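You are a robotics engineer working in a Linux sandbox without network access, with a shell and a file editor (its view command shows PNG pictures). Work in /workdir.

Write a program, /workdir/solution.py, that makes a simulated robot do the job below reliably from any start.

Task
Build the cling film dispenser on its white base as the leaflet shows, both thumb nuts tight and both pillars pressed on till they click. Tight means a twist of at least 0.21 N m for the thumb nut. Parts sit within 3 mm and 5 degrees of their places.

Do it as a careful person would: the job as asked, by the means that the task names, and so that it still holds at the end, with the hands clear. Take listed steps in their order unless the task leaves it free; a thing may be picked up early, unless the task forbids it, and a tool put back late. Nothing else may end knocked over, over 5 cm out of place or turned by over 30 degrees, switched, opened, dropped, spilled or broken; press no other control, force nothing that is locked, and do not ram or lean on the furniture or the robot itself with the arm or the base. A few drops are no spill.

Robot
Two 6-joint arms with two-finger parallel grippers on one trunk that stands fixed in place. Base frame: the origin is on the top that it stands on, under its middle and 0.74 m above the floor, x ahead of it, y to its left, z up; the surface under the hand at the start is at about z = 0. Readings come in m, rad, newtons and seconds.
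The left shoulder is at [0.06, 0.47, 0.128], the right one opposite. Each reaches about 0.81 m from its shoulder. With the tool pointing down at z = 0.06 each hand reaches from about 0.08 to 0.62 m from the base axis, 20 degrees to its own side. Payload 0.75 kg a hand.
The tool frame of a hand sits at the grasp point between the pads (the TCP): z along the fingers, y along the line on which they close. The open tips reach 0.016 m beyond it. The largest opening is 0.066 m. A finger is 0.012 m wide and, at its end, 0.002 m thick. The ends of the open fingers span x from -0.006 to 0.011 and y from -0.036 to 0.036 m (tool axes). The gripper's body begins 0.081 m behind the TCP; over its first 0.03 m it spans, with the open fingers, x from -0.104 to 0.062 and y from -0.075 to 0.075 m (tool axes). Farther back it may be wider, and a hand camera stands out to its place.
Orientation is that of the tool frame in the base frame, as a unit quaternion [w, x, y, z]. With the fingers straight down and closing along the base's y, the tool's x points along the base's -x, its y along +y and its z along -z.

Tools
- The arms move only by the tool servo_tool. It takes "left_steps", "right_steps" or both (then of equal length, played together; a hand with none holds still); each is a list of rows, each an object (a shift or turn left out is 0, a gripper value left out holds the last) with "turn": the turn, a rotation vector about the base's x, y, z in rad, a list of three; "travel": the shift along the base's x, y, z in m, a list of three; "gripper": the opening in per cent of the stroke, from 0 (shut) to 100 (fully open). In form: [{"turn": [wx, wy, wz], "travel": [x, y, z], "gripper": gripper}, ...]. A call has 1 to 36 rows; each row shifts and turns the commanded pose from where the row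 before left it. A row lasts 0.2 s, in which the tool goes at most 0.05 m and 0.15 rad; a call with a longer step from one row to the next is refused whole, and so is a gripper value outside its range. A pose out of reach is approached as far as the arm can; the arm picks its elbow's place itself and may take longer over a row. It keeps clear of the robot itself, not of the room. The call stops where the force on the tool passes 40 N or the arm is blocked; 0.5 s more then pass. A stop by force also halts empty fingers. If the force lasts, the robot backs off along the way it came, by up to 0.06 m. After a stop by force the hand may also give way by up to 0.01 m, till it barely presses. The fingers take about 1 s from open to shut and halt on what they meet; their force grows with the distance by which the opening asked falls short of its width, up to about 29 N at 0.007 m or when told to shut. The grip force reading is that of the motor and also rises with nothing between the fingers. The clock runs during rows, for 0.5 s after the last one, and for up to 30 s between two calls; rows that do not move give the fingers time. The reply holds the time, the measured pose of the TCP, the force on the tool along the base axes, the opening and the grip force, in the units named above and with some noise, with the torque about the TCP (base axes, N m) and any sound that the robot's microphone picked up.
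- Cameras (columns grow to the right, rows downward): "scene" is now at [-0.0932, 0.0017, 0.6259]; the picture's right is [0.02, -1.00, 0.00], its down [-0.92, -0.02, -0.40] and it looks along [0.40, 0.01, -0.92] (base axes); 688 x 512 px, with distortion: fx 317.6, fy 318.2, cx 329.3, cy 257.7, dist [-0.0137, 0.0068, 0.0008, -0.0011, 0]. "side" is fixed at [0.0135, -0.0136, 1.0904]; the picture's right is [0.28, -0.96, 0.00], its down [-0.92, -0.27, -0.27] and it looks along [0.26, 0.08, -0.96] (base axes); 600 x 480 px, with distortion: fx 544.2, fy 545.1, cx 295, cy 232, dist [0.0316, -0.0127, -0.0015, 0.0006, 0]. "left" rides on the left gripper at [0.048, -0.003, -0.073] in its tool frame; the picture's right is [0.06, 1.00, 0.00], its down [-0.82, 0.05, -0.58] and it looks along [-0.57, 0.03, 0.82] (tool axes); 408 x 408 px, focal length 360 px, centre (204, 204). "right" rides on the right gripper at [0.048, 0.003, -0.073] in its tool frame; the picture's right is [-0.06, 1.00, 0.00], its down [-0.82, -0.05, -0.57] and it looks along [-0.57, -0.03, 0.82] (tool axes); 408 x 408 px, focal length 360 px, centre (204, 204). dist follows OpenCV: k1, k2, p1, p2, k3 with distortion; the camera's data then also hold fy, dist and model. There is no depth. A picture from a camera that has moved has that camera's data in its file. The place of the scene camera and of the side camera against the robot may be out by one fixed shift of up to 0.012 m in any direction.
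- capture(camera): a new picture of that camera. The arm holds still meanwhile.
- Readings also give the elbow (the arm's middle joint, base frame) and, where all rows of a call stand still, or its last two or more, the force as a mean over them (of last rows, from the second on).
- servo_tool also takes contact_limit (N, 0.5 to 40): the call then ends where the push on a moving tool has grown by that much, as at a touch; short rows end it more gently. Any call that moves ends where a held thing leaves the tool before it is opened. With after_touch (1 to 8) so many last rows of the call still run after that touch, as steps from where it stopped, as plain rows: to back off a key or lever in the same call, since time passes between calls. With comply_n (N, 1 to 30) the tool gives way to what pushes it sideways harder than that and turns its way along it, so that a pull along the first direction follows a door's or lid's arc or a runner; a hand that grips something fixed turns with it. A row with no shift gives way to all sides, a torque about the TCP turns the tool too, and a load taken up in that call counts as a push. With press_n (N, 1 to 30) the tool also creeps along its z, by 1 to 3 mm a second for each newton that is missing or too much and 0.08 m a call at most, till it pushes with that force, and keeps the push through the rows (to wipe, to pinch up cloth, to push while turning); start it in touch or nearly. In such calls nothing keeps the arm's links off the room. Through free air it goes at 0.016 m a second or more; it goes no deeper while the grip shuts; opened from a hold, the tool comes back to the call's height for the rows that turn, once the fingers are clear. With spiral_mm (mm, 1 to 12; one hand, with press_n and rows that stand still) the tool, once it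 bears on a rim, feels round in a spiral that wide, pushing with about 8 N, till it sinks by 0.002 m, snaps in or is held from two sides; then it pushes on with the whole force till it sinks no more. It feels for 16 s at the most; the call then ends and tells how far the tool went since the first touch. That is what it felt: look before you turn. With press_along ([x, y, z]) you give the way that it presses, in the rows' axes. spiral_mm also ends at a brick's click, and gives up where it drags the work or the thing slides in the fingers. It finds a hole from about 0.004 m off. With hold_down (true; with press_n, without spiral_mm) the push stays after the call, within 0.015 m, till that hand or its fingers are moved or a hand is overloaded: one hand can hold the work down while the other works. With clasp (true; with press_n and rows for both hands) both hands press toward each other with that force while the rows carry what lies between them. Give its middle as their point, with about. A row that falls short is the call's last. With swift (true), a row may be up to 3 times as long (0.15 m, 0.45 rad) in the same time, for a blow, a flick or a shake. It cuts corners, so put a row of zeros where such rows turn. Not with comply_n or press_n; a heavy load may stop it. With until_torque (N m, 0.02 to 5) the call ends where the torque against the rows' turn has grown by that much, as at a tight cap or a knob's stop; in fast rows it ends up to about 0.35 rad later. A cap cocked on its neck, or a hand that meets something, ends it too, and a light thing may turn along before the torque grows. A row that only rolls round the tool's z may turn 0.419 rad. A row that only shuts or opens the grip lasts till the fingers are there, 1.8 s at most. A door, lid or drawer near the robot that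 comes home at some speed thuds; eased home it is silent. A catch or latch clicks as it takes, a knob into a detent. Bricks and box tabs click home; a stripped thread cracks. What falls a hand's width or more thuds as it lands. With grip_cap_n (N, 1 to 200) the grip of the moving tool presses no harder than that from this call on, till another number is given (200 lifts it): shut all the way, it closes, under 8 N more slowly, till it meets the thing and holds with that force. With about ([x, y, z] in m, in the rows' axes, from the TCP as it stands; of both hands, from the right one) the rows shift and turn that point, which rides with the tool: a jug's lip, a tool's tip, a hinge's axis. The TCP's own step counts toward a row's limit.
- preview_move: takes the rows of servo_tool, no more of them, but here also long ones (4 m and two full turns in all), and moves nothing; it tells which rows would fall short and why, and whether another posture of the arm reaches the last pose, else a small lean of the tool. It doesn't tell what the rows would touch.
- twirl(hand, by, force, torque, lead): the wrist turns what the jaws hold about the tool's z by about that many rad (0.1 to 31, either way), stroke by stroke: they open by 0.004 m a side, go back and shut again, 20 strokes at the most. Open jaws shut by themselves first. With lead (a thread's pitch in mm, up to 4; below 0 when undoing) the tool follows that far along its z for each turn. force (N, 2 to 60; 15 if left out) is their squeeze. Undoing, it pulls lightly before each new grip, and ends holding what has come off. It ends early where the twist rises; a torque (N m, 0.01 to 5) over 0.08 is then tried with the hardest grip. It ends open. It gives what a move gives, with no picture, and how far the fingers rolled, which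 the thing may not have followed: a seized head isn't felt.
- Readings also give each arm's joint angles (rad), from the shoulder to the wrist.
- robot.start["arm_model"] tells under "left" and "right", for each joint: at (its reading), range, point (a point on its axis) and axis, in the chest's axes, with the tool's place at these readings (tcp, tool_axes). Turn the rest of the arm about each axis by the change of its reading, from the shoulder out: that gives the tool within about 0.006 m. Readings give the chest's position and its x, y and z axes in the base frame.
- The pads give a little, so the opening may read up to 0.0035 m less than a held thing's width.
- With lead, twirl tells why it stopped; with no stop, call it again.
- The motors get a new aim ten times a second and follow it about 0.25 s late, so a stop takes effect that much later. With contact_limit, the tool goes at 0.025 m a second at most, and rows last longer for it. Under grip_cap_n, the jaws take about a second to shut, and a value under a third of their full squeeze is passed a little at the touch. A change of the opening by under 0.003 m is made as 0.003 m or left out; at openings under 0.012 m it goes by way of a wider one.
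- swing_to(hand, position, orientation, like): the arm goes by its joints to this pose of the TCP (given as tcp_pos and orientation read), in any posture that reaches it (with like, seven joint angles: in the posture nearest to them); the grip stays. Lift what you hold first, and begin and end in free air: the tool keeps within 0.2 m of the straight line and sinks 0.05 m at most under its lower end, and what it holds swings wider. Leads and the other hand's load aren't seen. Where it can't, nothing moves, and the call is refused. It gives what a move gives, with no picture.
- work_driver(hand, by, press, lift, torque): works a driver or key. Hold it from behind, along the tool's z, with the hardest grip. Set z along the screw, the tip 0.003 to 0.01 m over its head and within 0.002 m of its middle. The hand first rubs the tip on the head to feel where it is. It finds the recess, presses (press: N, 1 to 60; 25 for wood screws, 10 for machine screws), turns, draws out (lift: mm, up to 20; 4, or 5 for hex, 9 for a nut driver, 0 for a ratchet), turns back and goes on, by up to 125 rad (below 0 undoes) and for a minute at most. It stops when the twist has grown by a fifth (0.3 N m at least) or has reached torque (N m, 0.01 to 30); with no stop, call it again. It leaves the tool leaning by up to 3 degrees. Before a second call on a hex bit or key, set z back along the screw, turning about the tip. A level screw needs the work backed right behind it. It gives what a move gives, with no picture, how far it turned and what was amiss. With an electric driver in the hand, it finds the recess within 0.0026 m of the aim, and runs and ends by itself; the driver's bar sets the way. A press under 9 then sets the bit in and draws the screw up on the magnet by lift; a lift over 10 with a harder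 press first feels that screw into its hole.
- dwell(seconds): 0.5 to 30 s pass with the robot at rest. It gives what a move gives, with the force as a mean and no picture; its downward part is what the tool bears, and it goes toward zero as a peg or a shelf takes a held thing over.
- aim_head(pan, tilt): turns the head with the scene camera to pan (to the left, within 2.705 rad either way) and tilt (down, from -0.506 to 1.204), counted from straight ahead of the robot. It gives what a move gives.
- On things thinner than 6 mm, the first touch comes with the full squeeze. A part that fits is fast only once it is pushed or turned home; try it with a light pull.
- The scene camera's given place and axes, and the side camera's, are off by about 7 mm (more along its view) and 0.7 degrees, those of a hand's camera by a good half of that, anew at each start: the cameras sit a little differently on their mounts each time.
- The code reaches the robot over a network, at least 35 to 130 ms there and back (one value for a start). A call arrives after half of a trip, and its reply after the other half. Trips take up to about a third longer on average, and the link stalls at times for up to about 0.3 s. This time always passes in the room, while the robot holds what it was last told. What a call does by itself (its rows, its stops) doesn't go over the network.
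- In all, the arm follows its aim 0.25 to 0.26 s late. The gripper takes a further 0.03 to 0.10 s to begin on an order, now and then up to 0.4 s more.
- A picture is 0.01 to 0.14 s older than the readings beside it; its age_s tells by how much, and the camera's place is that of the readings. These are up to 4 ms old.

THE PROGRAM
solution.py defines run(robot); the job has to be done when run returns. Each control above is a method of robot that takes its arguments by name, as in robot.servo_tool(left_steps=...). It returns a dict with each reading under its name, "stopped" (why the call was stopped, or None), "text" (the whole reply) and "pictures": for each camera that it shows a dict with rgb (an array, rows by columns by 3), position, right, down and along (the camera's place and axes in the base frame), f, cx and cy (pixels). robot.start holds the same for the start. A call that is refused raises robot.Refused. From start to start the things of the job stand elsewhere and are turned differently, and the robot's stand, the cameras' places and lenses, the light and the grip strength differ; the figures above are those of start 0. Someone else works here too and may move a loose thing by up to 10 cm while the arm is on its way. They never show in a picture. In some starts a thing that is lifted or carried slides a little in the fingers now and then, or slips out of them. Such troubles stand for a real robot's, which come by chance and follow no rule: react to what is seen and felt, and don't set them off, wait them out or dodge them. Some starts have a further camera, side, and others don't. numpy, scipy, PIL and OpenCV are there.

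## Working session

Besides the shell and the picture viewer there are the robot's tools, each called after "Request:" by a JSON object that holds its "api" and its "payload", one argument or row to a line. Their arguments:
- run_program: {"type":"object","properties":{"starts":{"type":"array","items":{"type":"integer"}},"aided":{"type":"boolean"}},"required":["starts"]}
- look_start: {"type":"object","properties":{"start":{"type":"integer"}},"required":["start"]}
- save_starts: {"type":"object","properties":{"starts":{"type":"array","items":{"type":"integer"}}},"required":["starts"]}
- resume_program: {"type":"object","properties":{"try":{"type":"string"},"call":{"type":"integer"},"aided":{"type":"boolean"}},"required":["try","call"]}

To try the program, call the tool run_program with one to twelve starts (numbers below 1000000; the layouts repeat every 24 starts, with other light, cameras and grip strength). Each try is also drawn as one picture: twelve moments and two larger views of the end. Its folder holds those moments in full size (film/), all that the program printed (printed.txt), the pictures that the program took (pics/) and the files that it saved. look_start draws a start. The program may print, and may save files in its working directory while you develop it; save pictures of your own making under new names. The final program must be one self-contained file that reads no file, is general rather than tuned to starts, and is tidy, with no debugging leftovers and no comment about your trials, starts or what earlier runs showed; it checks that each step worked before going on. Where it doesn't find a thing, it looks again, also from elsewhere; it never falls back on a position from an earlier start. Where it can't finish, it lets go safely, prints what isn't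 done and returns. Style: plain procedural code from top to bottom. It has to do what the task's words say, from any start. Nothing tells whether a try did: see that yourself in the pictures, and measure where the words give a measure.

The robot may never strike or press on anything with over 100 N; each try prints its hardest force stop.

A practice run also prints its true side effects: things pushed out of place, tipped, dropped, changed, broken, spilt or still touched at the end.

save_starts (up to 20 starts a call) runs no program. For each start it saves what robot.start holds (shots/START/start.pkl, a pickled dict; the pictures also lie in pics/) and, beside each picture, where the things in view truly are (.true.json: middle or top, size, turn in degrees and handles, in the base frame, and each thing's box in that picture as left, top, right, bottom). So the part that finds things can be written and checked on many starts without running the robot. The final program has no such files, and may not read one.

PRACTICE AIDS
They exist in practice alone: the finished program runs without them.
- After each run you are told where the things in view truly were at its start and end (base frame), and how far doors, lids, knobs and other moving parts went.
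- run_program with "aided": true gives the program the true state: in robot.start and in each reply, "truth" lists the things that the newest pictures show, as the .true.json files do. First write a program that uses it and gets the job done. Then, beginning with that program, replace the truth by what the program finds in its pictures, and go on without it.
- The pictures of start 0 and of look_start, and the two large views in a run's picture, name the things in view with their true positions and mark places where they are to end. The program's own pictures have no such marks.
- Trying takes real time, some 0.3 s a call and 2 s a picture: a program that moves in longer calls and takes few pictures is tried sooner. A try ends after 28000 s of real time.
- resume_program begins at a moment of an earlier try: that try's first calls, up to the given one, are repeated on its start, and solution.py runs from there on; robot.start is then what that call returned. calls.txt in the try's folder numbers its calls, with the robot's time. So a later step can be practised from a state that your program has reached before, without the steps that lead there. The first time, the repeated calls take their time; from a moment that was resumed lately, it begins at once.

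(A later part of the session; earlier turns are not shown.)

Request:
{"api": "run_program", "payload": {
  "starts": [1,2,3,4,5,6,7,8]
}}

```text
start 1: the program ran to its end; ended at 1485 s after 673 calls; force stops 0; side effects: none; picture: runs/013_start1/film.png
truly, at the start (base frame, m): side bracket middle [0.361, -0.277, 0.039], turned 85.0 degrees; side bracket middle [0.419, -0.382, 0.039], turned -95.0 degrees; cup ring middle [0.241, -0.492, 0.018], turned -113.0 degrees; roller middle [0.154, 0.248, 0.026], turned -87.0 degrees; guide rod middle [0.099, 0.245, 0.026], turned -87.0 degrees; roller middle [0.215, 0.252, 0.026], turned -87.0 degrees; guide rod middle [0.27, 0.255, 0.026], turned -87.0 degrees; narrow film roll middle [0.343, 0.259, 0.037], turned -87.0 degrees; thumb nut middle [0.194, -0.267, 0.01], turned -99.0 degrees; pillar middle [0.244, -0.28, 0.029], turned -93.0 degrees; thumb nut middle [0.127, -0.287, 0.01], turned -88.0 degrees; pillar middle [0.245, -0.363, 0.029], turned -83.0 degrees; roller rack middle [0.226, 0.252, 0.016], turned -87.0 degrees; leaflet middle [0.573, -0.075, 0.133], turned -86.0 degrees; ring stand middle [0.241, -0.492, 0.007], turned -113.0 degrees
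truly, at the end (base frame, m): side bracket middle [0.366, 0.072, 0.049], turned 90.0 degrees; side bracket middle [0.366, -0.173, 0.049], turned -90.0 degrees; cup ring middle [0.242, -0.05, 0.059], turned 90.0 degrees; roller middle [0.388, -0.052, 0.077], turned -90.0 degrees; guide rod middle [0.313, -0.05, 0.077], turned -90.0 degrees; roller middle [0.345, -0.051, 0.077], turned -90.0 degrees; guide rod middle [0.419, -0.051, 0.077], turned -90.0 degrees; narrow film roll middle [0.366, -0.054, 0.113], turned -90.0 degrees; thumb nut middle [0.366, -0.188, 0.026], turned -54.0 degrees; pillar middle [0.242, 0.018, 0.039], turned -65.0 degrees; thumb nut middle [0.366, 0.088, 0.026], turned -147.0 degrees; pillar middle [0.242, -0.118, 0.039], turned -55.0 degrees; ring stand middle [0.241, -0.492, 0.007], turned -113.0 degrees; roller rack middle [0.228, 0.252, 0.016], turned -87.0 degrees
-0.57] [ 0.03  0.08 -0.04]
  held rod 0.99 [-0.03  0.35 -0.03] [-0.05 -0.16 -0.01] loose 0.97 [ 0.04  0.35 -0.08] [-0.05 -0.18 -0.01] w 11.9
  base left 0.00 [0. 0. 0.] [0. 0. 0.]
   lower 12.5 [ 0.09  0.07 12.69] [-0.11 -0.02  0.17]
   lower 3.5 [0.57 1.05 4.49] [0.2  0.11 0.06]
   lower -3.0 [ 0.15 -0.46 -1.  ] [-0.3   0.03  0.02]
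  held rod 0.99 [ 0.01  0.01 -0.1 ] [0.02 0.49 0.12] loose 0.97 [-0.18  0.01 -0.05] [0.02 0.53 0.12] w 11.9
  at bottom [ 0.11 -0.4  -1.  ] [ 0.19  0.   -0.1 ]
  seated rod 1.00 [ 0.31 -0.05 -2.39] [-0.85  0.15 -0.22] sd [ 0.07  1.68  0.88 15.19 34.57  1.79]
Done: far rod
survey rod(87,248,93) fil(332,266,93)
carry left rod cost 3.6  lean 10.0 q [ 1.38 -0.27  2.59 -0.01  0.67 -0.14] [ 1.21  0.64  1.14 -0.33  1.1  -0.27] 626
  locate rod 1.00 [ 2.33  1.36 -0.74] [ 0.07  0.01 -0.03] sd [0.14 0.7  0.94]
  locate rod 1.00 [ 0.16 -0.03 -0.16] [-0.01  0.   -0.02] sd [0.06 0.45 0.49]
  gripped rod w 11.9 [-0.1   0.23  1.04] [-0.22 -0.4   0.19]
  held rod 0.99 [0.   0.35 0.07] [-0.07 -0.06 -0.  ] loose 0.97 [-0.1   0.36  0.14] [-0.06 -0.07 -0.01] w 11.9
  base left 0.88 [ 0.07  0.03 -0.71] [0.18 0.22 0.2 ]
   lower 12.5 [-0.27  0.7  11.07] [ 0.3   0.1  -0.28]
   lower 3.5 [0.52 0.05 2.67] [ 0.01  0.07 -0.2 ]
   lower -3.0 [ 0.71 -0.28 -1.52] [ 0.04 -0.19 -0.18]
  held rod 0.96 [ 0.03  0.04 -0.  ] [-0.02 -0.03 -0.28] loose 0.97 [ 0.8   0.02 -0.23] [-0.02 -0.2  -0.25] w 11.9
  at bottom [ 0.77 -0.25 -1.5 ] [-0.08 -0.16  0.07]
  seated rod 1.00 [ 1.31  0.16 -1.18] [-0.05  0.05 -0.03] sd [ 0.22  1.44  0.88 17.07 34.7   4.35]
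Done: near rod
survey fil(332,266,93)
carry left film cost 5.7  lean 20.0 q [ 0.47  0.08  2.18  0.4   0.77 -1.33] [ 1.03  0.66  1.   -0.    1.12 -0.57] 654
  locate film 0.87 [ 1.47  0.49 -0.65] [ 0.07 -0.01 -0.09] sd [0.12 0.28 0.39]
  locate film 0.86 [-0.19 -0.01 -0.97] [-0.04  0.01 -0.1 ] sd [0.05 0.5  0.15]
  gripped film w 59.8 [0.42 0.13 0.48] [0.16 0.06 0.22]
  held film 1.00 [-0.05 -0.01 -0.13] [-0.   -0.2   0.04] loose 1.00 [ 0.32 -0.01 -0.15] [-0.01 -0.32  0.04] w 59.8
  base left 0.00 [0. 0. 0.] [0. 0. 0.]
   lower 5.0 [-0.3   1.13  3.6 ] [ 0.25 -0.03 -0.16]
   lower -3.0 [ 0.75 -0.56 -1.38] [-0.16 -0.26 -0.06]
  held film 1.00 [0.06 0.02 0.1 ] [-0.05  0.15 -0.03] loose 1.00 [0.2  0.02 0.02] [-0.05  0.15 -0.03] w 59.8
  at bottom [ 0.8  -0.54 -1.48] [-0.02 -0.29  0.01]
  seated film 0.60 [ 0.76 -0.72 -0.75] [ 0.49 -0.18  0.08] sd [ 0.82  0.9   1.48 20.2  27.12 11.49]
Done: film roll
The dispenser is built.

start 2: the program ran to its end; ended at 1589 s after 752 calls; force stops 0; side effects: none; picture: runs/013_start2/film.png
truly, at the start (base frame, m): side bracket middle [0.367, -0.219, 0.039], turned 84.0 degrees; side bracket middle [0.45, -0.358, 0.039], turned -116.0 degrees; cup ring middle [0.263, -0.381, 0.018], turned -74.0 degrees; roller middle [0.377, 0.391, 0.026], turned -107.0 degrees; guide rod middle [0.325, 0.407, 0.026], turned -107.0 degrees; roller middle [0.437, 0.374, 0.026], turned -107.0 degrees; guide rod middle [0.489, 0.358, 0.026], turned -107.0 degrees; narrow film roll middle [0.559, 0.337, 0.037], turned -107.0 degrees; thumb nut middle [0.084, -0.125, 0.01], turned -76.0 degrees; pillar middle [0.154, -0.154, 0.029], turned -122.0 degrees; thumb nut middle [0.181, -0.21, 0.01], turned -82.0 degrees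; pillar middle [0.244, -0.234, 0.029], turned -107.0 degrees; roller rack middle [0.447, 0.37, 0.016], turned -107.0 degrees; leaflet middle [0.571, -0.043, 0.133], turned -92.0 degrees; ring stand middle [0.263, -0.381, 0.007], turned -74.0 degrees
truly, at the end (base frame, m): side bracket middle [0.367, 0.173, 0.049], turned 90.0 degrees; side bracket middle [0.367, -0.073, 0.049], turned -90.0 degrees; cup ring middle [0.242, 0.051, 0.059], turned -90.0 degrees; roller middle [0.388, 0.048, 0.077], turned 90.0 degrees; guide rod middle [0.314, 0.052, 0.077], turned 90.0 degrees; roller middle [0.345, 0.05, 0.077], turned 90.0 degrees; guide rod middle [0.419, 0.051, 0.077], turned 90.0 degrees; narrow film roll middle [0.366, 0.048, 0.113], turned 90.0 degrees; thumb nut middle [0.366, 0.188, 0.026], turned -83.0 degrees; pillar middle [0.242, 0.118, 0.039], turned -118.0 degrees; thumb nut middle [0.366, -0.088, 0.026], turned -90.0 degrees; pillar middle [0.242, -0.018, 0.039], turned -89.0 degrees; ring stand middle [0.263, -0.381, 0.007], turned -74.0 degrees; roller rack middle [0.448, 0.37, 0.016], turned -107.0 degrees
rod 0.93 [-0.16 -0.03 -0.49] [ 0.05 -0.15  0.19] loose 0.95 [-0.12 -0.04 -0.54] [ 0.03 -0.15  0.2 ] w 11.0
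  base left 0.00 [0. 0. 0.] [0. 0. 0.]
   lower 12.5 [-0.6   0.03 13.29] [-0.17 -0.04 -0.23]
   lower 3.5 [-0.15  0.02  4.68] [-0.23 -0.16 -0.13]
   lower -3.0 [-0.01  0.22 -1.09] [-0.35 -0.31  0.05]
  held rod 0.95 [-0.11  0.03 -0.59] [ 0.04  0.16 -0.05] loose 0.96 [ 0.72  0.01 -0.89] [ 0.    0.04 -0.02] w 10.8
  at bottom [ 0.03  0.21 -0.49] [-0.19 -0.26  0.09]
  seated rod 0.99 [-0.09  0.81 -2.65] [-0.72 -0.01  0.02] sd [ 0.06  1.54  0.86 16.76 34.71  1.67]
Done: far rod
survey rod(326,399,73) fil(566,342,73)
carry left rod cost 2.3  lean 0.0 q [ 0.24 -0.05  2.34 -0.    0.85  1.4 ] [ 1.09  0.46  1.41 -0.17  1.2  -0.54] 690
  locate rod 0.95 [ 2.59  0.74 -1.31] [-0.09  0.02  0.1 ] sd [0.24 0.77 0.97]
  locate rod 0.95 [-0.07  0.29 -0.41] [ 0.24 -0.09  0.04] sd [0.13 0.44 0.5 ]
  gripped rod w 12.0 [0.56 0.46 0.47] [ 0.52 -0.    0.13]
  held rod 0.95 [-0.07 -0.01 -0.77] [ 0.07 -0.11  0.14] loose 0.94 [ 0.63 -0.02 -0.95] [ 0.04 -0.22  0.14] w 12.0
  base left 0.89 [-0.51  0.24  0.15] [0.01 0.16 0.27]
   lower 12.5 [-0.55  1.29 10.15] [ 0.08 -0.02 -0.03]
   lower 3.5 [0.82 0.52 1.59] [ 0.07 -0.09 -0.13]
   lower -3.0 [ 0.82  1.08 -0.78] [ 0.13 -0.4  -0.04]
  held rod 0.95 [ 0.19  0.07 -0.1 ] [ 0.03 -0.19 -0.19] loose 0.98 [ 3.24  0.03 -0.43] [ 0.02 -0.95 -0.12] w 12.0
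  at bottom [ 0.9   1.27 -0.66] [-0.09 -0.38  0.12]
  seated rod 1.00 [ 1.85  1.07 -2.17] [-0.71  0.01 -0.07] sd [ 0.12  1.41  0.79 16.18 34.67  2.6 ]
Done: near rod
survey fil(565,335,73)
carry left film cost 1.0  lean 0.0 q [ 0.25  0.66  1.2  -0.    1.28  1.41] [ 0.94  0.61  1.03 -0.01  1.5  -0.74] 718
  locate film 0.88 [-2.42 -7.95  0.26] [0.03 0.   0.35] sd [0.13 0.26 0.37]
  locate film 0.93 [-0.01  0.32 -0.52] [ 0.27 -0.11 -0.05] sd [0.1  0.32 0.14]
  gripped film w 59.5 [0.89 0.22 0.29] [0.64 0.11 0.22]
  held film 0.45 [-0.01 -0.04  0.23] [-0.04 -0.05  0.26] loose 0.45 [-0.2   0.    0.32] [-0.01 -0.12  0.3 ] w 59.5
  base left 0.80 [-0.27 -0.19  0.17] [0.   0.   0.01]
   lower 5.0 [-0.12  1.04  3.61] [ 0.21 -0.05 -0.  ]
   lower -3.0 [ 1.17  0.75 -1.21] [-0.15 -0.25 -0.16]
  held film 0.44 [-0.    0.01 -0.5 ] [ 0.08 -0.24 -0.16] loose 0.59 [-1.02  0.8  -3.67] [-0.11  2.78  0.66] w 59.3
SLID
  at bottom [ 2.   -0.01  2.5 ] [ 2.64 -0.35 -0.81]
  seated film 1.00 [ 0.9   0.82 -0.65] [-0.23  0.06  0.46] sd [ 1.08  0.9   1.69 20.95 28.03 15.4 ]
Done: film roll
The dispenser is built.

start 3: the program ran to its end; ended at 703 s after 328 calls; force stops 0; side effects: none; picture: runs/013_start3/film.png
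truly, at the start (base frame, m): side bracket middle [0.376, -0.213, 0.039], turned 83.0 degrees; side bracket middle [0.407, -0.347, 0.039], turned -123.0 degrees; cup ring middle [0.222, -0.374, 0.018], turned -68.0 degrees; roller middle [0.37, 0.361, 0.026], turned -93.0 degrees; guide rod middle [0.315, 0.364, 0.026], turned -93.0 degrees; roller middle [0.432, 0.358, 0.026], turned -93.0 degrees; guide rod middle [0.487, 0.355, 0.026], turned -93.0 degrees; narrow film roll middle [0.559, 0.351, 0.037], turned -93.0 degrees; thumb nut middle [0.1, -0.064, 0.01], turned -123.0 degrees; pillar middle [0.151, -0.132, 0.029], turned -114.0 degrees; thumb nut middle [0.075, -0.204, 0.01], turned -107.0 degrees; pillar middle [0.149, -0.181, 0.029], turned -69.0 degrees; leaflet middle [0.575, 0.007, 0.133], turned -87.0 degrees; roller rack middle [0.443, 0.357, 0.016], turned -93.0 degrees; ring stand middle [0.222, -0.374, 0.007], turned -68.0 degrees
truly, at the end (base frame, m): side bracket middle [0.366, 0.172, 0.049], turned 90.0 degrees; side bracket middle [0.366, -0.074, 0.049], turned -90.0 degrees; cup ring middle [0.222, -0.374, 0.018], turned -68.0 degrees; roller middle [0.37, 0.361, 0.026], turned -93.0 degrees; guide rod middle [0.315, 0.364, 0.026], turned -93.0 degrees; roller middle [0.432, 0.358, 0.026], turned -93.0 degrees; guide rod middle [0.487, 0.355, 0.026], turned -93.0 degrees; narrow film roll middle [0.559, 0.351, 0.037], turned -93.0 degrees; thumb nut middle [0.1, -0.064, 0.01], turned -123.0 degrees; pillar middle [0.151, -0.132, 0.029], turned -114.0 degrees; thumb nut middle [0.366, 0.188, 0.026], turned -126.0 degrees; pillar middle [0.149, -0.181, 0.029], turned -69.0 degrees; ring stand middle [0.222, -0.374, 0.007], turned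 -68.0 degrees; roller rack middle [0.443, 0.357, 0.016], turned -93.0 degrees
ke 16 True [0.84 0.24 0.38] -0.008 [0.09, 0.04, 0.05] 0.028
   stroke 17 True [ 0.88 -0.19 -0.6 ] -0.005 [0.1, -0.07, 0.02] 0.0278
   stroke 18 True [ 0.56 -0.54 -0.74] -0.005 [-0.03, -0.12, 0.08] 0.0276
   stroke 19 True [ 0.33 -0.62  0.89] -0.015 [-0.14, 0.07, 0.07] 0.0276
   stroke 20 True [ 0.44 -0.41 -0.55] -0.006 [-0.02, -0.01, 0.04] 0.0276
   stroke 21 True [ 0.39 -0.44 -0.52] -0.008 [0.11, 0.2, 0.01] 0.0276
   stroke 22 True [ 0.05 -0.66 -0.07] -0.006 [-0.13, -0.04, 0.05] 0.0278
   stroke 23 True [ 0.65 -0.02  0.02] -0.005 [0.14, 0.15, 0.06] 0.028
   stroke 24 True [ 0.61 -0.32 -0.19] -0.010 [0.02, -0.01, 0.1] 0.0282
   stroke 25 True [ 0.6  -0.58 -0.25] -0.008 [-0.2, -0.02, 0.1] 0.0284
   stroke 26 True [ 0.47 -0.79 -0.17] -0.006 [-0.11, -0.22, 0.06] 0.0284
   stroke 27 True [ 0.79  0.02 -0.18] -0.008 [0.02, 0.02, 0.05] 0.0284
   stroke 28 True [1.   0.09 0.36] -0.006 [0.26, 0.04, 0.04] 0.0284
   stroke 29 True [ 0.78 -0.28 -1.47] -0.010 [0.09, -0.08, -0.02] 0.028
   stroke 30 True [ 1.18  1.02 -2.06] -0.012 [-0.06, 0.05, 0.09] 0.0276
   stroke 31 True [ 0.79  0.12 -1.25] -0.005 [0.13, -0.1, 0.02] 0.0276
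   stroke 32 True [ 0.58 -0.11  0.5 ] -0.010 [-0.02, -0.07, 0.06] 0.0276
   stroke 33 True [ 0.5  -0.59  0.77] -0.008 [-0.09, -0.11, 0.06] 0.0276
   >> 306 servo_tool ['stopped in row 7 (left hand): the torque grew by the amount asked; the commanded pose is now the measured one']
STOPPED stopped in row 7 (left hand): the torque grew by the amount asked; the commanded pose is now the measured one
   stroke 34 False [ 0.61 -0.23  1.04] -0.389 [0.14, 0.36, -0.2] 0.0276
   load -0.031 [-0.23, -0.13, 0.05] 0.0276
   load -0.044 [-0.2, -0.11, 0.21] 0.0276
   load -0.048 [-0.17, -0.16, 0.22] 0.0276
   load -0.048 [-0.15, -0.22, 0.23] 0.0276
   load -0.048 [-0.23, -0.17, 0.28] 0.0276
   load -0.052 [-0.21, -0.19, 0.28] 0.0276
   load -0.056 [-0.18, -0.18, 0.31] 0.0276
   load -0.056 [-0.12, -0.18, 0.3] 0.0276
   load -0.060 [-0.13, -0.18, 0.36] 0.0276
   load -0.064 [-0.18, -0.19, 0.42] 0.0276
   load -0.064 [-0.09, -0.19, 0.37] 0.0276
   load -0.068 [-0.12, -0.17, 0.39] 0.0276
   load -0.063 [-0.09, -0.13, 0.46] 0.0278
  seated nut 0.41 [0.21 0.29 1.23] [-0.27 -0.2   0.28] sd [ 0.47  0.52  1.93 27.77 26.22 29.44]
  seated nut 0.38 [-0.29 -0.17  0.65] [0.24 0.2  0.06] sd [ 0.53  0.79  2.66 32.5  28.87 32.23]
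NOT BUILT  329
Not done: left thumb nut, right thumb nut, left pillar, right pillar, cup ring, far roller, near roller, far rod, near rod, film roll

start 4: the program ran to its end; ended at 751 s after 358 calls; force stops 0; side effects: none; picture: runs/013_start4/film.png
truly, at the start (base frame, m): side bracket middle [0.364, -0.228, 0.039], turned 96.0 degrees; side bracket middle [0.462, -0.338, 0.039], turned -107.0 degrees; cup ring middle [0.303, -0.388, 0.018], turned -88.0 degrees; roller middle [0.252, 0.415, 0.026], turned -105.0 degrees; guide rod middle [0.198, 0.429, 0.026], turned -105.0 degrees; roller middle [0.311, 0.399, 0.026], turned -105.0 degrees; guide rod middle [0.365, 0.385, 0.026], turned -105.0 degrees; narrow film roll middle [0.435, 0.367, 0.037], turned -105.0 degrees; thumb nut middle [0.093, -0.066, 0.01], turned -120.0 degrees; pillar middle [0.295, -0.15, 0.029], turned -75.0 degrees; thumb nut middle [0.092, -0.206, 0.01], turned -111.0 degrees; pillar middle [0.243, -0.218, 0.029], turned -87.0 degrees; leaflet middle [0.574, 0.006, 0.133], turned -88.0 degrees; roller rack middle [0.322, 0.396, 0.016], turned -105.0 degrees; ring stand middle [0.303, -0.388, 0.007], turned -88.0 degrees
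truly, at the end (base frame, m): side bracket middle [0.366, 0.172, 0.049], turned 90.0 degrees; side bracket middle [0.366, -0.074, 0.049], turned -90.0 degrees; cup ring middle [0.303, -0.388, 0.018], turned -88.0 degrees; roller middle [0.252, 0.415, 0.026], turned -105.0 degrees; guide rod middle [0.198, 0.429, 0.026], turned -105.0 degrees; roller middle [0.311, 0.399, 0.026], turned -105.0 degrees; guide rod middle [0.365, 0.385, 0.026], turned -105.0 degrees; narrow film roll middle [0.435, 0.367, 0.037], turned -105.0 degrees; thumb nut middle [0.093, -0.066, 0.01], turned -120.0 degrees; pillar middle [0.295, -0.15, 0.029], turned -75.0 degrees; thumb nut middle [0.366, 0.188, 0.026], turned -132.0 degrees; pillar middle [0.243, -0.218, 0.029], turned -87.0 degrees; ring stand middle [0.303, -0.388, 0.007], turned -88.0 degrees; roller rack middle [0.322, 0.396, 0.016], turned -105.0 degrees
0.001 [0.14, -0.03, 0.03] 0.0283
   stroke 21 True [ 0.28 -0.55 -0.32] -0.004 [-0.05, -0.06, 0.05] 0.0283
   stroke 22 True [ 0.4  -0.25  0.58] -0.009 [0.03, 0.05, 0.05] 0.0283
   stroke 23 True [ 0.66 -0.17 -0.01] -0.006 [0.1, 0.0, 0.04] 0.0283
   stroke 24 True [ 0.35 -0.57  0.07] -0.014 [-0.02, 0.0, 0.07] 0.0283
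   stroke 25 True [ 0.31 -0.51  0.29] -0.013 [-0.09, 0.07, 0.07] 0.0283
   stroke 26 True [0.65 0.04 0.05] -0.008 [0.03, 0.04, 0.03] 0.0277
   stroke 27 True [ 0.62 -0.21  0.21] -0.002 [0.13, -0.03, -0.02] 0.0277
   stroke 28 True [ 0.67 -0.2   0.43] -0.006 [0.07, 0.19, 0.03] 0.0277
   stroke 29 True [ 0.62 -0.34  0.62] -0.006 [0.19, 0.31, 0.03] 0.0277
   stroke 30 True [ 0.93 -0.21 -0.37] -0.006 [0.13, 0.3, 0.09] 0.028
   stroke 31 True [ 0.38 -0.37 -0.33] -0.009 [-0.1, 0.06, 0.06] 0.0283
   stroke 32 True [ 0.4  -0.3  -0.26] -0.009 [0.02, 0.06, 0.05] 0.0283
   stroke 33 True [0.55 0.06 0.23] -0.008 [-0.09, -0.05, 0.04] 0.0283
   >> 328 servo_tool ['stopped in row 6 (left hand): the torque grew by the amount asked; the commanded pose is now the measured one']
STOPPED stopped in row 6 (left hand): the torque grew by the amount asked; the commanded pose is now the measured one
   stroke 34 False [0.39 0.38 0.63] -0.515 [0.1, -0.11, -0.2] 0.0286
   load -0.030 [-0.14, 0.02, 0.05] 0.0286
   load -0.050 [-0.04, -0.24, 0.14] 0.0286
   load -0.050 [-0.14, -0.11, 0.21] 0.0286
   load -0.051 [-0.14, -0.1, 0.17] 0.0283
   load -0.049 [0.1, 0.06, 0.12] 0.0283
   load -0.043 [-0.02, -0.16, 0.14] 0.028
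   load -0.048 [0.13, 0.14, 0.18] 0.028
   load -0.043 [0.09, -0.05, 0.16] 0.0277
   load -0.054 [0.0, -0.06, 0.18] 0.0277
   load -0.047 [-0.01, -0.14, 0.2] 0.0277
   load -0.051 [-0.07, -0.19, 0.21] 0.0277
   load -0.050 [-0.08, -0.19, 0.22] 0.0277
   load -0.054 [0.19, 0.06, 0.24] 0.0277
   load -0.056 [0.08, -0.07, 0.27] 0.0277
   load -0.061 [-0.1, -0.16, 0.32] 0.0277
   load -0.060 [-0.11, -0.14, 0.33] 0.0277
   load -0.064 [-0.09, -0.15, 0.32] 0.0277
   load -0.066 [-0.08, -0.14, 0.35] 0.0277
   load -0.066 [-0.02, -0.07, 0.4] 0.0277
   load -0.065 [-0.12, -0.11, 0.37] 0.0277
   load -0.060 [0.06, 0.1, 0.36] 0.028
  seated nut 0.38 [0.16 0.25 1.05] [-0.09 -0.08 -0.25] sd [ 0.47  0.64  2.   29.85 26.83 31.55]
  seated nut 0.41 [-0.5   0.22  0.78] [ 0.15  0.09 -0.2 ] sd [ 0.49  0.69  2.59 30.5  28.51 31.79]
NOT BUILT  359
Not done: left thumb nut, right thumb nut, left pillar, right pillar, cup ring, far roller, near roller, far rod, near rod, film roll

start 5: the program ran to its end; ended at 1580 s after 777 calls; force stops 0; side effects: none; picture: runs/013_start5/film.png
truly, at the start (base frame, m): side bracket middle [0.365, -0.217, 0.039], turned 98.0 degrees; side bracket middle [0.434, -0.369, 0.039], turned -111.0 degrees; cup ring middle [0.276, -0.378, 0.018], turned -82.0 degrees; roller middle [0.348, 0.368, 0.026], turned -77.0 degrees; guide rod middle [0.294, 0.356, 0.026], turned -77.0 degrees; roller middle [0.409, 0.381, 0.026], turned -77.0 degrees; guide rod middle [0.462, 0.393, 0.026], turned -77.0 degrees; narrow film roll middle [0.533, 0.409, 0.037], turned -77.0 degrees; thumb nut middle [0.174, -0.185, 0.01], turned -83.0 degrees; pillar middle [0.258, -0.162, 0.029], turned -102.0 degrees; thumb nut middle [0.192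, -0.241, 0.01], turned -111.0 degrees; pillar middle [0.26, -0.216, 0.029], turned -84.0 degrees; leaflet middle [0.58, -0.048, 0.133], turned -90.0 degrees; roller rack middle [0.419, 0.384, 0.016], turned -77.0 degrees; ring stand middle [0.276, -0.378, 0.007], turned -82.0 degrees
truly, at the end (base frame, m): side bracket middle [0.367, 0.172, 0.049], turned 90.0 degrees; side bracket middle [0.365, -0.073, 0.049], turned -90.0 degrees; cup ring middle [0.242, 0.05, 0.059], turned -90.0 degrees; roller middle [0.387, 0.049, 0.077], turned -90.0 degrees; guide rod middle [0.418, 0.051, 0.077], turned -90.0 degrees; roller middle [0.345, 0.049, 0.077], turned -91.0 degrees; guide rod middle [0.313, 0.048, 0.077], turned -91.0 degrees; narrow film roll middle [0.366, 0.047, 0.113], turned -91.0 degrees; thumb nut middle [0.366, -0.088, 0.026], turned -109.0 degrees; pillar middle [0.242, -0.018, 0.039], turned -86.0 degrees; thumb nut middle [0.366, 0.188, 0.026], turned -97.0 degrees; pillar middle [0.242, 0.118, 0.039], turned -53.0 degrees; ring stand middle [0.276, -0.378, 0.007], turned -82.0 degrees; roller rack middle [0.42, 0.384, 0.016], turned -77.0 degrees
od 0.99 [-0.05  0.05  0.02] [-0.02 -0.13 -0.11] loose 0.97 [-0.27  0.05  0.08] [-0.02 -0.1  -0.12] w 11.8
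  base left 0.00 [0. 0. 0.] [0. 0. 0.]
   lower 12.5 [-1.82  0.22 11.9 ] [ 0.33  0.22 -0.17]
   lower 3.5 [-0.14 -0.36  5.19] [-0.1   0.   -0.15]
   lower -3.0 [-0.3   0.19 -1.82] [-0.03 -0.15 -0.22]
  held rod 0.97 [-0.03  0.05  0.01] [-0.01 -0.21  0.09] loose 0.97 [ 0.37  0.05 -0.09] [ 0.   -0.29  0.11] w 11.8
  at bottom [-0.24  0.14 -1.82] [-0.24 -0.17 -0.31]
  seated rod 0.98 [-0.39  0.62 -2.7 ] [-0.78  0.09 -0.49] sd [ 0.07  1.5   0.96 18.21 34.65  1.82]
Done: far rod
survey rod(460,404,101) fil(529,427,102)
carry left rod cost 2.2  lean 0.0 q [ 0.18  0.33  1.8  -0.01  1.   -1.17] [ 1.1   0.46  1.42 -0.18  1.18 -0.41] 729
  locate rod 0.96 [-1.17 -2.11 -0.99] [0.05 0.02 0.41] sd [0.21 0.76 0.96]
  locate rod 0.98 [-0.07 -0.18 -0.62] [-0.15 -0.01 -0.05] sd [0.11 0.44 0.5 ]
  gripped rod w 12.0 [ 0.07 -0.1   0.58] [ 0.18  0.04 -0.33]
  held rod 0.97 [0.17 0.07 1.5 ] [-0.12  0.21 -0.2 ] loose 0.96 [-0.49  0.1   1.84] [-0.03  0.24 -0.2 ] w 12.0
  base left 0.92 [-0.47 -0.01  0.29] [-0.    0.02  0.  ]
   lower 12.5 [ 0.5  -0.38 10.9 ] [ 0.17  0.   -0.31]
   lower 3.5 [ 0.59 -1.35  2.27] [-0.22 -0.13 -0.36]
   lower -3.0 [ 0.96 -1.28 -0.97] [-0.17 -0.2  -0.46]
  held rod 0.98 [0.13 0.05 0.4 ] [-0.02 -0.13  0.09] loose 0.97 [1.14 0.04 0.36] [ 0.   -0.47  0.13] w 12.0
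  at bottom [ 1.11 -1.21 -1.35] [-0.29 -0.22 -0.57]
  seated rod 1.00 [ 1.11 -1.08 -2.33] [-1.61 -0.21 -0.89] sd [ 0.13  1.36  0.9  17.71 34.68  2.88]
Done: near rod
survey fil(528,429,101)
carry left film cost 0.8  lean 0.0 q [ 0.1   0.51  1.47 -0.01  1.15 -1.25] [ 0.95  0.6   1.05 -0.01  1.48 -0.62] 752
  locate film 0.91 [ 0.03 -9.51 -0.26] [0.   0.   0.49] sd [0.1  0.28 0.32]
  locate film 0.93 [ 0.29 -0.24 -0.63] [-0.18  0.   -0.02] sd [0.08 0.3  0.14]
  gripped film w 59.3 [ 0.04  0.09 -0.12] [-0.01 -0.48 -0.09]
  held film 0.65 [-0.02  0.04  0.11] [-0.04 -0.13 -0.2 ] loose 0.66 [-1.11 -1.18 -2.22] [ 0.11  1.61 -1.12] w 59.3
  base left 0.94 [-0.08 -0.5  -0.66] [ 0.1  -0.02  0.03]
   lower 5.0 [1.4  0.48 1.14] [ 0.08  0.1  -0.07]
   lower -3.0 [ 1.56 -0.52 -0.72] [-0.42 -0.23 -0.12]
  held film 0.61 [-0.01  1.26 -1.  ] [-0.09  1.18  1.24] loose 0.67 [-0.92  0.54 -2.15] [-0.1   2.26  0.68] w 59.3
  at bottom [ 2.84 -0.49  0.28] [ 0.77 -0.34 -1.35]
  seated film 1.00 [ 0.2  -0.31 -0.42] [ 0.1  -0.01 -0.21] sd [ 1.07  0.88  1.69 20.68 27.71 15.16]
Done: film roll
The dispenser is built.

start 6: the program ran to its end; ended at 1365 s after 634 calls; force stops 0; side effects: none; picture: runs/013_start6/film.png
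truly, at the start (base frame, m): side bracket middle [0.368, -0.318, 0.039], turned 82.0 degrees; side bracket middle [0.446, -0.466, 0.039], turned -103.0 degrees; cup ring middle [0.268, -0.485, 0.018], turned -81.0 degrees; roller middle [0.188, 0.264, 0.026], turned -79.0 degrees; guide rod middle [0.134, 0.253, 0.026], turned -79.0 degrees; roller middle [0.248, 0.276, 0.026], turned -79.0 degrees; guide rod middle [0.302, 0.286, 0.026], turned -79.0 degrees; narrow film roll middle [0.373, 0.301, 0.037], turned -79.0 degrees; thumb nut middle [0.116, -0.166, 0.01], turned -99.0 degrees; pillar middle [0.142, -0.251, 0.029], turned -115.0 degrees; thumb nut middle [0.212, -0.34, 0.01], turned -82.0 degrees; pillar middle [0.265, -0.335, 0.029], turned -113.0 degrees; roller rack middle [0.259, 0.278, 0.016], turned -79.0 degrees; leaflet middle [0.574, -0.119, 0.133], turned -87.0 degrees; ring stand middle [0.268, -0.485, 0.007], turned -81.0 degrees
truly, at the end (base frame, m): side bracket middle [0.366, 0.073, 0.049], turned 90.0 degrees; side bracket middle [0.366, -0.173, 0.049], turned -90.0 degrees; cup ring middle [0.242, -0.05, 0.059], turned 90.0 degrees; roller middle [0.388, -0.051, 0.077], turned -90.0 degrees; guide rod middle [0.314, -0.05, 0.077], turned -90.0 degrees; roller middle [0.345, -0.051, 0.077], turned -90.0 degrees; guide rod middle [0.42, -0.052, 0.077], turned -90.0 degrees; narrow film roll middle [0.366, -0.054, 0.113], turned -90.0 degrees; thumb nut middle [0.366, 0.088, 0.026], turned -114.0 degrees; pillar middle [0.242, -0.118, 0.039], turned -131.0 degrees; thumb nut middle [0.366, -0.188, 0.026], turned -113.0 degrees; pillar middle [0.242, 0.018, 0.039], turned -69.0 degrees; ring stand middle [0.268, -0.485, 0.007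], turned -81.0 degrees; roller rack middle [0.261, 0.278, 0.016], turned -79.0 degrees
 -0.02 -0.08]
  held rod 0.95 [-0.14 -0.11 -0.19] [-0.03 -0.35 -0.28] loose 0.98 [-0.7  -0.09  0.05] [-0.04 -0.3  -0.3 ] w 12.0
  base left 0.00 [0. 0. 0.] [0. 0. 0.]
   lower 12.5 [ 0.31  0.45 10.86] [0.3  0.15 0.21]
   lower 3.5 [ 0.71 -0.81  3.8 ] [-0.16 -0.14 -0.05]
   lower -3.0 [ 0.38 -0.55 -1.6 ] [-0.22 -0.06  0.05]
  held rod 0.96 [-0.03  0.02  0.03] [-0.01 -0.21 -0.  ] loose 0.97 [-0.43  0.02  0.17] [-0.   -0.23 -0.  ] w 12.0
  at bottom [ 0.44 -0.64 -1.42] [-0.43 -0.06  0.06]
  seated rod 1.00 [ 0.7  -0.15 -2.78] [-1.47  0.09 -0.05] sd [ 0.06  1.71  0.89 15.37 34.67  1.86]
Done: far rod
survey rod(141,257,100) fil(381,302,100)
carry left rod cost 3.2  lean 10.0 q [ 1.22 -0.32  2.62  0.09  0.65 -0.17] [ 1.13  0.65  1.08 -0.03  1.16 -0.41] 584
  locate rod 1.00 [ 3.18 -2.59 -0.99] [ 0.06  0.03 -0.04] sd [0.21 0.78 0.95]
  locate rod 1.00 [ 0.06 -0.15 -0.04] [-0.17 -0.02  0.03] sd [0.1  0.45 0.49]
  gripped rod w 11.7 [ 0.74 -0.4  -0.07] [-0.36 -0.28  0.05]
  held rod 0.96 [-0.07 -0.04 -0.08] [ 0.02 -0.13  0.09] loose 0.98 [-0.74 -0.03  0.11] [0.01 0.   0.07] w 11.7
  base left 0.84 [-0.85 -0.68 -0.05] [0.04 0.23 0.28]
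   lower 12.5 [0.19 1.25 7.77] [ 0.31  0.26 -0.12]
   lower 3.5 [ 0.18  1.18 -1.48] [ 0.3   0.39 -0.18]
   lower -3.0 [ 0.45  0.47 -1.37] [-0.36  0.11 -0.27]
  held rod 0.97 [ 0.01  0.13 -0.05] [-0.02 -0.05 -0.15] loose 0.97 [ 0.96  0.11 -0.33] [-0.02 -0.23 -0.12] w 11.7
  at bottom [ 0.55  0.44 -1.29] [-0.44  0.12 -0.13]
  seated rod 1.00 [ 1.28  0.62 -2.41] [-0.49 -0.07 -0.2 ] sd [ 0.14  1.51  0.9  16.92 34.7   2.83]
Done: near rod
survey fil(382,304,100)
carry left film cost 5.1  lean 20.0 q [ 0.28  0.06  2.21  0.52  0.74 -1.39] [ 1.01  0.62  1.06  0.1   1.06 -0.59] 607
  locate film 0.90 [ 2.1  -1.11 -0.56] [ 0.04 -0.01 -0.16] sd [0.12 0.29 0.37]
  locate film 0.91 [-0.14 -0.17 -1.11] [-0.2   0.   -0.06] sd [0.09 0.44 0.14]
  gripped film w 59.8 [0.65 0.62 0.04] [ 0.07 -0.12  0.36]
  held film 1.00 [ 0.02 -0.1  -0.02] [ 0.08 -0.03  0.38] loose 1.00 [ 0.6  -0.1  -0.03] [ 0.08 -0.22  0.37] w 59.8
  base left 0.00 [0. 0. 0.] [0. 0. 0.]
   lower 5.0 [-0.74  0.61  5.45] [ 0.01 -0.04 -0.01]
   lower -3.0 [ 0.01  0.15 -0.13] [-0.21  0.02 -0.08]
  held film 1.00 [0.08 0.   0.14] [-0.01  0.21 -0.02] loose 1.00 [0.24 0.   0.13] [-0.01  0.16 -0.02] w 59.8
  at bottom [ 0.03  0.18 -0.28] [-0.02  0.02 -0.03]
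  seated film 0.62 [ 0.44  0.65 -0.83] [0.25 0.04 0.19] sd [ 0.83  0.97  1.55 20.93 27.61 11.76]
Done: film roll
The dispenser is built.

start 7: the program ran to its end; ended at 772 s after 346 calls; force stops 0; side effects: none; picture: runs/013_start7/film.png
truly, at the start (base frame, m): side bracket middle [0.358, -0.218, 0.039], turned 93.0 degrees; side bracket middle [0.374, -0.347, 0.039], turned -109.0 degrees; cup ring middle [0.092, -0.23, 0.018], turned -83.0 degrees; roller middle [0.309, 0.435, 0.026], turned -121.0 degrees; guide rod middle [0.262, 0.464, 0.026], turned -121.0 degrees; roller middle [0.362, 0.403, 0.026], turned -121.0 degrees; guide rod middle [0.409, 0.375, 0.026], turned -121.0 degrees; narrow film roll middle [0.471, 0.338, 0.037], turned -121.0 degrees; thumb nut middle [0.237, -0.155, 0.01], turned -91.0 degrees; pillar middle [0.151, -0.105, 0.029], turned -90.0 degrees; thumb nut middle [0.217, -0.216, 0.01], turned -94.0 degrees; pillar middle [0.301, -0.147, 0.029], turned -107.0 degrees; roller rack middle [0.371, 0.398, 0.016], turned -121.0 degrees; leaflet middle [0.558, -0.029, 0.133], turned -90.0 degrees; ring stand middle [0.092, -0.23, 0.007], turned -83.0 degrees
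truly, at the end (base frame, m): side bracket middle [0.366, 0.173, 0.049], turned 90.0 degrees; side bracket middle [0.366, -0.073, 0.049], turned -90.0 degrees; cup ring middle [0.092, -0.23, 0.018], turned -83.0 degrees; roller middle [0.309, 0.435, 0.026], turned -121.0 degrees; guide rod middle [0.262, 0.464, 0.026], turned -121.0 degrees; roller middle [0.362, 0.403, 0.026], turned -121.0 degrees; guide rod middle [0.409, 0.375, 0.026], turned -121.0 degrees; narrow film roll middle [0.471, 0.338, 0.037], turned -121.0 degrees; thumb nut middle [0.366, 0.188, 0.026], turned -68.0 degrees; pillar middle [0.151, -0.105, 0.029], turned -90.0 degrees; thumb nut middle [0.304, 0.046, 0.02], turned -74.0 degrees; pillar middle [0.301, -0.147, 0.029], turned -107.0 degrees; roller rack middle [0.371, 0.398, 0.016], turned -121.0 degrees; ring stand middle [0.092, -0.23, 0.007], turned -83.0 degrees
he commanded pose is now the measured one']
STOPPED stopped in row 7 (left hand): the torque grew by the amount asked; the commanded pose is now the measured one
   stroke 34 False [0.02 0.21 0.02] -0.469 [-0.02, -0.18, -0.27] 0.0283
   load -0.032 [-0.13, -0.16, 0.03] 0.0283
   load -0.056 [-0.15, -0.21, 0.26] 0.0283
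   load -0.055 [-0.13, -0.13, 0.28] 0.0283
   load -0.057 [-0.16, -0.13, 0.24] 0.0283
   load -0.031 [-0.07, -0.07, 0.08] 0.0279
   load -0.035 [-0.16, -0.06, 0.15] 0.0277
   load -0.041 [-0.14, -0.04, 0.17] 0.0276
   load -0.044 [-0.11, -0.11, 0.21] 0.0276
   load -0.052 [-0.18, -0.12, 0.25] 0.0276
   load -0.056 [-0.12, -0.18, 0.29] 0.0275
   load -0.056 [-0.11, -0.15, 0.29] 0.0275
   load -0.055 [-0.11, -0.11, 0.31] 0.0275
   load -0.060 [-0.11, -0.17, 0.36] 0.0275
   load -0.060 [-0.1, -0.14, 0.34] 0.0275
   load -0.069 [-0.1, -0.15, 0.35] 0.0275
   load -0.070 [-0.08, -0.18, 0.38] 0.0276
   load -0.067 [-0.03, -0.05, 0.35] 0.0275
   load -0.062 [-0.04, -0.07, 0.38] 0.0275
  seated nut 0.75 [ 0.19 -0.16  1.93] [-1.03  0.01 -0.95] sd [ 0.32  0.35  1.15 22.43 19.8  19.2 ]
Done: left thumb nut
survey rin(86,-233,96) pil(297,-150,0) pil(146,-107,0) nut(305,43,0) rod(408,379,58) rod(260,467,58) fil(475,350,59) rol(305,433,58) rol(369,420,58)
NO PLAN
survey rin(87,-233,97) pil(297,-150,0) pil(146,-107,0) nut(305,43,0) rod(408,379,58) rod(261,468,58) fil(473,346,59) rol(305,433,58) rol(358,401,58)
NO PLAN
survey rin(86,-233,97) pil(297,-150,0) pil(146,-107,0) nut(305,43,0) rod(408,379,58) rod(260,467,58) fil(476,350,59) rol(305,433,58) rol(369,420,58)
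NO PLAN
survey rin(86,-233,97) pil(297,-150,0) pil(146,-107,0) nut(305,43,0) rod(408,379,58) rod(260,467,58) fil(473,346,59) rol(305,433,58) rol(369,420,58)
NO PLAN
survey rin(86,-233,97) pil(297,-150,0) pil(146,-107,0) nut(305,43,0) rod(408,379,58) rod(261,468,58) fil(473,345,59) rol(305,433,58) rol(358,401,58)
NO PLAN
survey rin(86,-233,97) pil(297,-150,0) pil(146,-107,0) nut(305,43,0) rod(406,375,58) rod(261,468,58) fil(476,350,59) rol(304,433,58) rol(369,420,58)
NO PLAN
survey rin(86,-233,97) pil(297,-150,0) pil(146,-107,0) nut(305,43,0) rod(408,379,58) rod(260,467,58) fil(475,350,59) rol(305,433,58) rol(358,402,58)
NO PLAN
survey rin(86,-233,97) pil(297,-150,0) pil(146,-107,0) nut(305,43,0) rod(408,379,59) rod(261,468,58) fil(473,346,59) rol(305,433,58) rol(358,402,58)
NO PLAN
Not done: right thumb nut, left pillar, right pillar, cup ring, far roller, near roller, far rod, near rod, film roll

start 8: the program ran to its end; ended at 966 s after 393 calls; force stops 0; side effects: none; picture: runs/013_start8/film.png
truly, at the start (base frame, m): side bracket middle [0.372, -0.191, 0.039], turned 76.0 degrees; side bracket middle [0.46, -0.336, 0.039], turned -61.0 degrees; cup ring middle [0.28, -0.402, 0.018], turned -126.0 degrees; roller middle [0.302, 0.381, 0.026], turned -108.0 degrees; guide rod middle [0.25, 0.398, 0.026], turned -108.0 degrees; roller middle [0.361, 0.362, 0.026], turned -108.0 degrees; guide rod middle [0.414, 0.346, 0.026], turned -108.0 degrees; narrow film roll middle [0.483, 0.324, 0.037], turned -108.0 degrees; thumb nut middle [0.208, -0.183, 0.01], turned -72.0 degrees; pillar middle [0.271, -0.193, 0.029], turned -91.0 degrees; thumb nut middle [0.09, -0.148, 0.01], turned -57.0 degrees; pillar middle [0.141, -0.23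, 0.029], turned -72.0 degrees; roller rack middle [0.372, 0.359, 0.016], turned -108.0 degrees; leaflet middle [0.568, -0.045, 0.133], turned -91.0 degrees; ring stand middle [0.28, -0.402, 0.007], turned -126.0 degrees
truly, at the end (base frame, m): side bracket middle [0.366, 0.173, 0.049], turned 90.0 degrees; side bracket middle [0.366, -0.073, 0.049], turned -90.0 degrees; cup ring middle [0.28, -0.402, 0.018], turned -126.0 degrees; roller middle [0.302, 0.381, 0.026], turned -108.0 degrees; guide rod middle [0.25, 0.398, 0.026], turned -108.0 degrees; roller middle [0.361, 0.362, 0.026], turned -108.0 degrees; guide rod middle [0.414, 0.346, 0.026], turned -108.0 degrees; narrow film roll middle [0.483, 0.324, 0.037], turned -108.0 degrees; thumb nut middle [0.366, 0.188, 0.026], turned -128.0 degrees; pillar middle [0.271, -0.193, 0.029], turned -91.0 degrees; thumb nut middle [0.115, -0.063, 0.01], turned -57.0 degrees; pillar middle [0.141, -0.23, 0.029], turned -72.0 degrees; ring stand middle [0.28, -0.402, 0.007], turned -126.0 degrees; roller rack middle [0.372, 0.359, 0.016], turned -108.0 degrees
[-0.2  -6.35  0.02] [ 0.   -0.   -0.23] sd [0.99 0.41 1.2 ]
CARRY FAILED   342
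NOT BUILT  346
survey rin(276,-403,53) pil(136,-230,0) pil(267,-194,0) nut(-2,-604,-1) rod(413,349,71) rod(249,402,72) fil(482,325,72) rol(300,380,72) rol(360,362,72)
carry right nut cost 4.9  lean -12.0 q [-2.02 -0.26  2.63  0.01  0.98  0.06] [ 0.95  0.69  1.18 -0.14  1.45 -0.61] 347
  locate nut 0.10 [ 0.58 -6.23  0.02] [ 0.   -0.   -0.31] sd [0.75 0.44 1.2 ]
CARRY FAILED   350
NOT BUILT  354
survey rin(276,-403,53) pil(136,-230,0) pil(267,-194,0) nut(-1,-604,-1) rod(414,350,72) rod(249,402,72) fil(482,325,72) rol(300,380,72) rol(360,362,72)
carry right nut cost 4.9  lean -12.0 q [-2.02 -0.26  2.63  0.02  0.98  0.06] [ 0.95  0.69  1.18 -0.14  1.45 -0.61] 355
  locate nut 0.09 [ 8.35 -7.24  0.02] [0.   0.   0.33] sd [0.92 0.36 1.2 ]
CARRY FAILED   358
NOT BUILT  362
survey rin(276,-403,53) pil(136,-230,0) pil(267,-194,0) nut(-1,-604,-1) rod(413,349,72) rod(248,400,72) fil(482,326,72) rol(300,380,72) rol(360,362,72)
carry right nut cost 4.9  lean -12.0 q [-2.02 -0.26  2.63  0.02  0.98  0.06] [ 0.95  0.69  1.18 -0.14  1.45 -0.61] 363
  locate nut 0.12 [ 9.21 -7.14  0.02] [ 0.   -0.   -1.26] sd [0.54 0.24 1.19]
CARRY FAILED   366
NOT BUILT  370
survey rin(276,-403,53) pil(136,-230,0) pil(267,-194,0) nut(-2,-604,0) rod(414,350,72) rod(249,402,72) fil(482,326,72) rol(300,380,72) rol(360,362,72)
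carry right nut cost 4.9  lean -12.0 q [-2.02 -0.25  2.63  0.01  0.98  0.06] [ 0.95  0.69  1.18 -0.14  1.45 -0.61] 371
  locate nut 0.09 [ 9.93 -7.26 -0.03] [ 0.   -0.   -1.18] sd [0.69 0.26 1.2 ]
CARRY FAILED   374
NOT BUILT  378
survey rin(276,-403,53) pil(136,-230,0) pil(267,-194,0) nut(-1,-604,-1) rod(414,349,72) rod(249,402,72) fil(482,325,72) rol(300,380,72) rol(360,362,72)
carry right nut cost 4.9  lean -12.0 q [-2.02 -0.26  2.63  0.02  0.98  0.06] [ 0.95  0.69  1.18 -0.14  1.45 -0.61] 379
  locate nut 0.13 [ 1.11 -6.23  0.02] [0.   0.   0.05] sd [0.63 0.33 1.2 ]
CARRY FAILED   382
NOT BUILT  386
survey rin(276,-403,53) pil(136,-230,0) pil(267,-194,0) nut(-1,-604,-1) rod(413,347,72) rod(249,402,72) fil(482,326,72) rol(300,380,72) rol(360,362,72)
carry right nut cost 4.9  lean -12.0 q [-2.02 -0.26  2.63  0.02  0.98  0.06] [ 0.95  0.69  1.18 -0.14  1.45 -0.61] 387
  locate nut 0.11 [ 1.1  -5.85  0.03] [0.   0.   0.15] sd [0.56 0.32 1.19]
CARRY FAILED   390
NOT BUILT  394
Not done: right thumb nut, left pillar, right pillar, cup ring, far roller, near roller, far rod, near rod, film roll
```

```bash
cd /workdir && ls runs/013_start7 | head; for s in 1 2 3 4 5 6 7 8; do echo "=== $s"; grep -e 'FAILED' -e 'SLID' -e '>>' -e 'NO PLAN' runs/013_start$s/printed.txt | grep -v -e 'torque grew' -e snap | cut -c1-200 | uniq | head -8; done; grep -v -e '^$' -e 'lower' -e '^  base' -e stroke -e load runs/013_start7/printed.txt | cut -c1-175 | sed -n '28,56p'
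```

```text
calls.txt
film
film.png
log.pkl
pics
printed.txt
solution.py
=== 1
SLID
=== 2
SLID
=== 3
SLID
=== 4
SLID
=== 5
CARRY FAILED   40
SLID
   >> 109 servo_tool ['stopped in row 8 (right hand): the held thing left the tool; the commanded pose is now the measured one']
CARRY FAILED   110
SLID
=== 6
=== 7
SLID
CARRY FAILED   144
SLID
NO PLAN
=== 8
CARRY FAILED   116
SLID
CARRY FAILED   334
CARRY FAILED   342
CARRY FAILED   350
CARRY FAILED   358
CARRY FAILED   366
CARRY FAILED   374
  held bracket 0.94 [-0.27  0.88 -2.13] [ 0.53 -0.07  0.83] loose 0.95 [-0.    0.47 -3.77] [-0.04  0.23  0.37] w 5.6
  held bracket 0.89 [-0.14 -0.02 -0.67] [-0.06  0.46 -0.06] loose 0.91 [-2.82 -0.1  -0.94] [-0.16  1.13  0.02] w 5.6
  at bottom [-0.51 -0.72 -0.96] [-0.13  0.48  0.09]
  seated bracket 0.91 [0.32 0.13 0.  ] [ 0.23  0.65 -0.18] sd [ 0.34  0.12  0.56  1.83 11.07  1.56]
Done: right side bracket
survey rin(86,-233,96) pil(297,-150,0) pil(146,-107,0) nut(232,-158,0) nut(211,-220,-1) rod(406,376,58) rod(261,468,58) fil(473,345,59) rol(304,433,58) rol(369,420,58)
carry right nut cost 2.0 relay lean 0.0 q [1.   0.05 2.26 0.05 0.83 0.02] [ 1.25  0.62  1.3   0.05  1.22 -0.01] 119
  locate nut 0.65 [1.03 0.45 1.12] [ 0.04 -0.06 -1.33] sd [0.23 0.29 0.74]
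  gripped nut w 28.3 [-0.39 -0.43  0.24] [ 0.03 -0.17 -0.43]
  held nut 0.74 [-0.08 -0.05  0.6 ] [ 0.18 -0.32  0.04] loose 0.86 [ 0.26 -0.09  0.63] [ 0.12 -2.32 -0.22] w 28.3
SLID
  held nut 0.86 [-0.09 -0.15  0.19] [ 0.16 -0.09 -0.4 ] loose 0.85 [-0.15 -0.14  0.32] [ 0.11 -0.29 -0.44] w 28.3
  held nut 0.69 [ 0.13 -0.01 -0.2 ] [-0.04  0.1  -0.22] loose 0.65 [ 0.48 -0.01 -0.84] [-0.07  0.96  0.24] w 28.3
  at bottom [-0.23  1.2   0.34] [ 0.1  -0.01  0.34]
NOT BUILT relay 141
survey rin(86,-233,97) pil(297,-150,0) pil(146,-107,0) nut(232,-158,0) rod(409,379,58) rod(261,468,58) fil(473,345,59) rol(304,433,58) rol(358,402,58)
carry left nut cost 3.9  lean 0.0 q [ 1.24  0.52  1.48  0.03  1.13 -0.05] [ 0.73  0.33  1.78  0.03  1.02 -0.57] 142
  locate nut 0.12 [-3.67  8.8  -0.05] [-0.   -0.01  0.42] sd [0.75 0.99 1.2 ]
CARRY FAILED   144
NOT BUILT  147
survey rin(86,-233,97) pil(297,-150,0) pil(146,-107,0) nut(305,43,0) nut(232,-158,0) rod(404,372,58) rod(261,468,58) fil(473,347,59) rol(305,433,58) rol(369,420,58)
carry right nut cost 2.0 relay lean 0.0 q [1.04 0.21 2.02 0.05 0.9  0.04] [ 1.25  0.62  1.3   0.05  1.22 -0.01] 148
  locate nut 0.60 [0.69 0.19 1.03] [ 0.04 -0.04  0.02] sd [0.23 0.3  0.72]
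  gripped nut w 28.3 [ 0.07 -0.33 -0.14] [ 0.06 -0.06  0.06]
  held nut 0.67 [-0.14 -0.24  0.26] [ 0.15 -0.29  0.32] loose 0.76 [-0.3  -0.28  0.82] [ 0.07 -2.03 -0.12] w 28.3
  held nut 0.63 [ 0.26 -0.12 -0.19] [ 0.02 -0.23  0.24] loose 0.60 [ 0.29 -0.13 -0.12] [-0.02 -0.83  0.17] w 28.3
  at bottom [0.68 0.4  0.47] [ 0.43 -0.34 -0.  ]
NOT BUILT relay 167
survey rin(87,-233,96) pil(297,-150,0) pil(146,-107,0) nut(305,43,0) rod(404,372,58) rod(261,468,58) fil(473,346,59) rol(304,432,58) rol(358,402,58)
```

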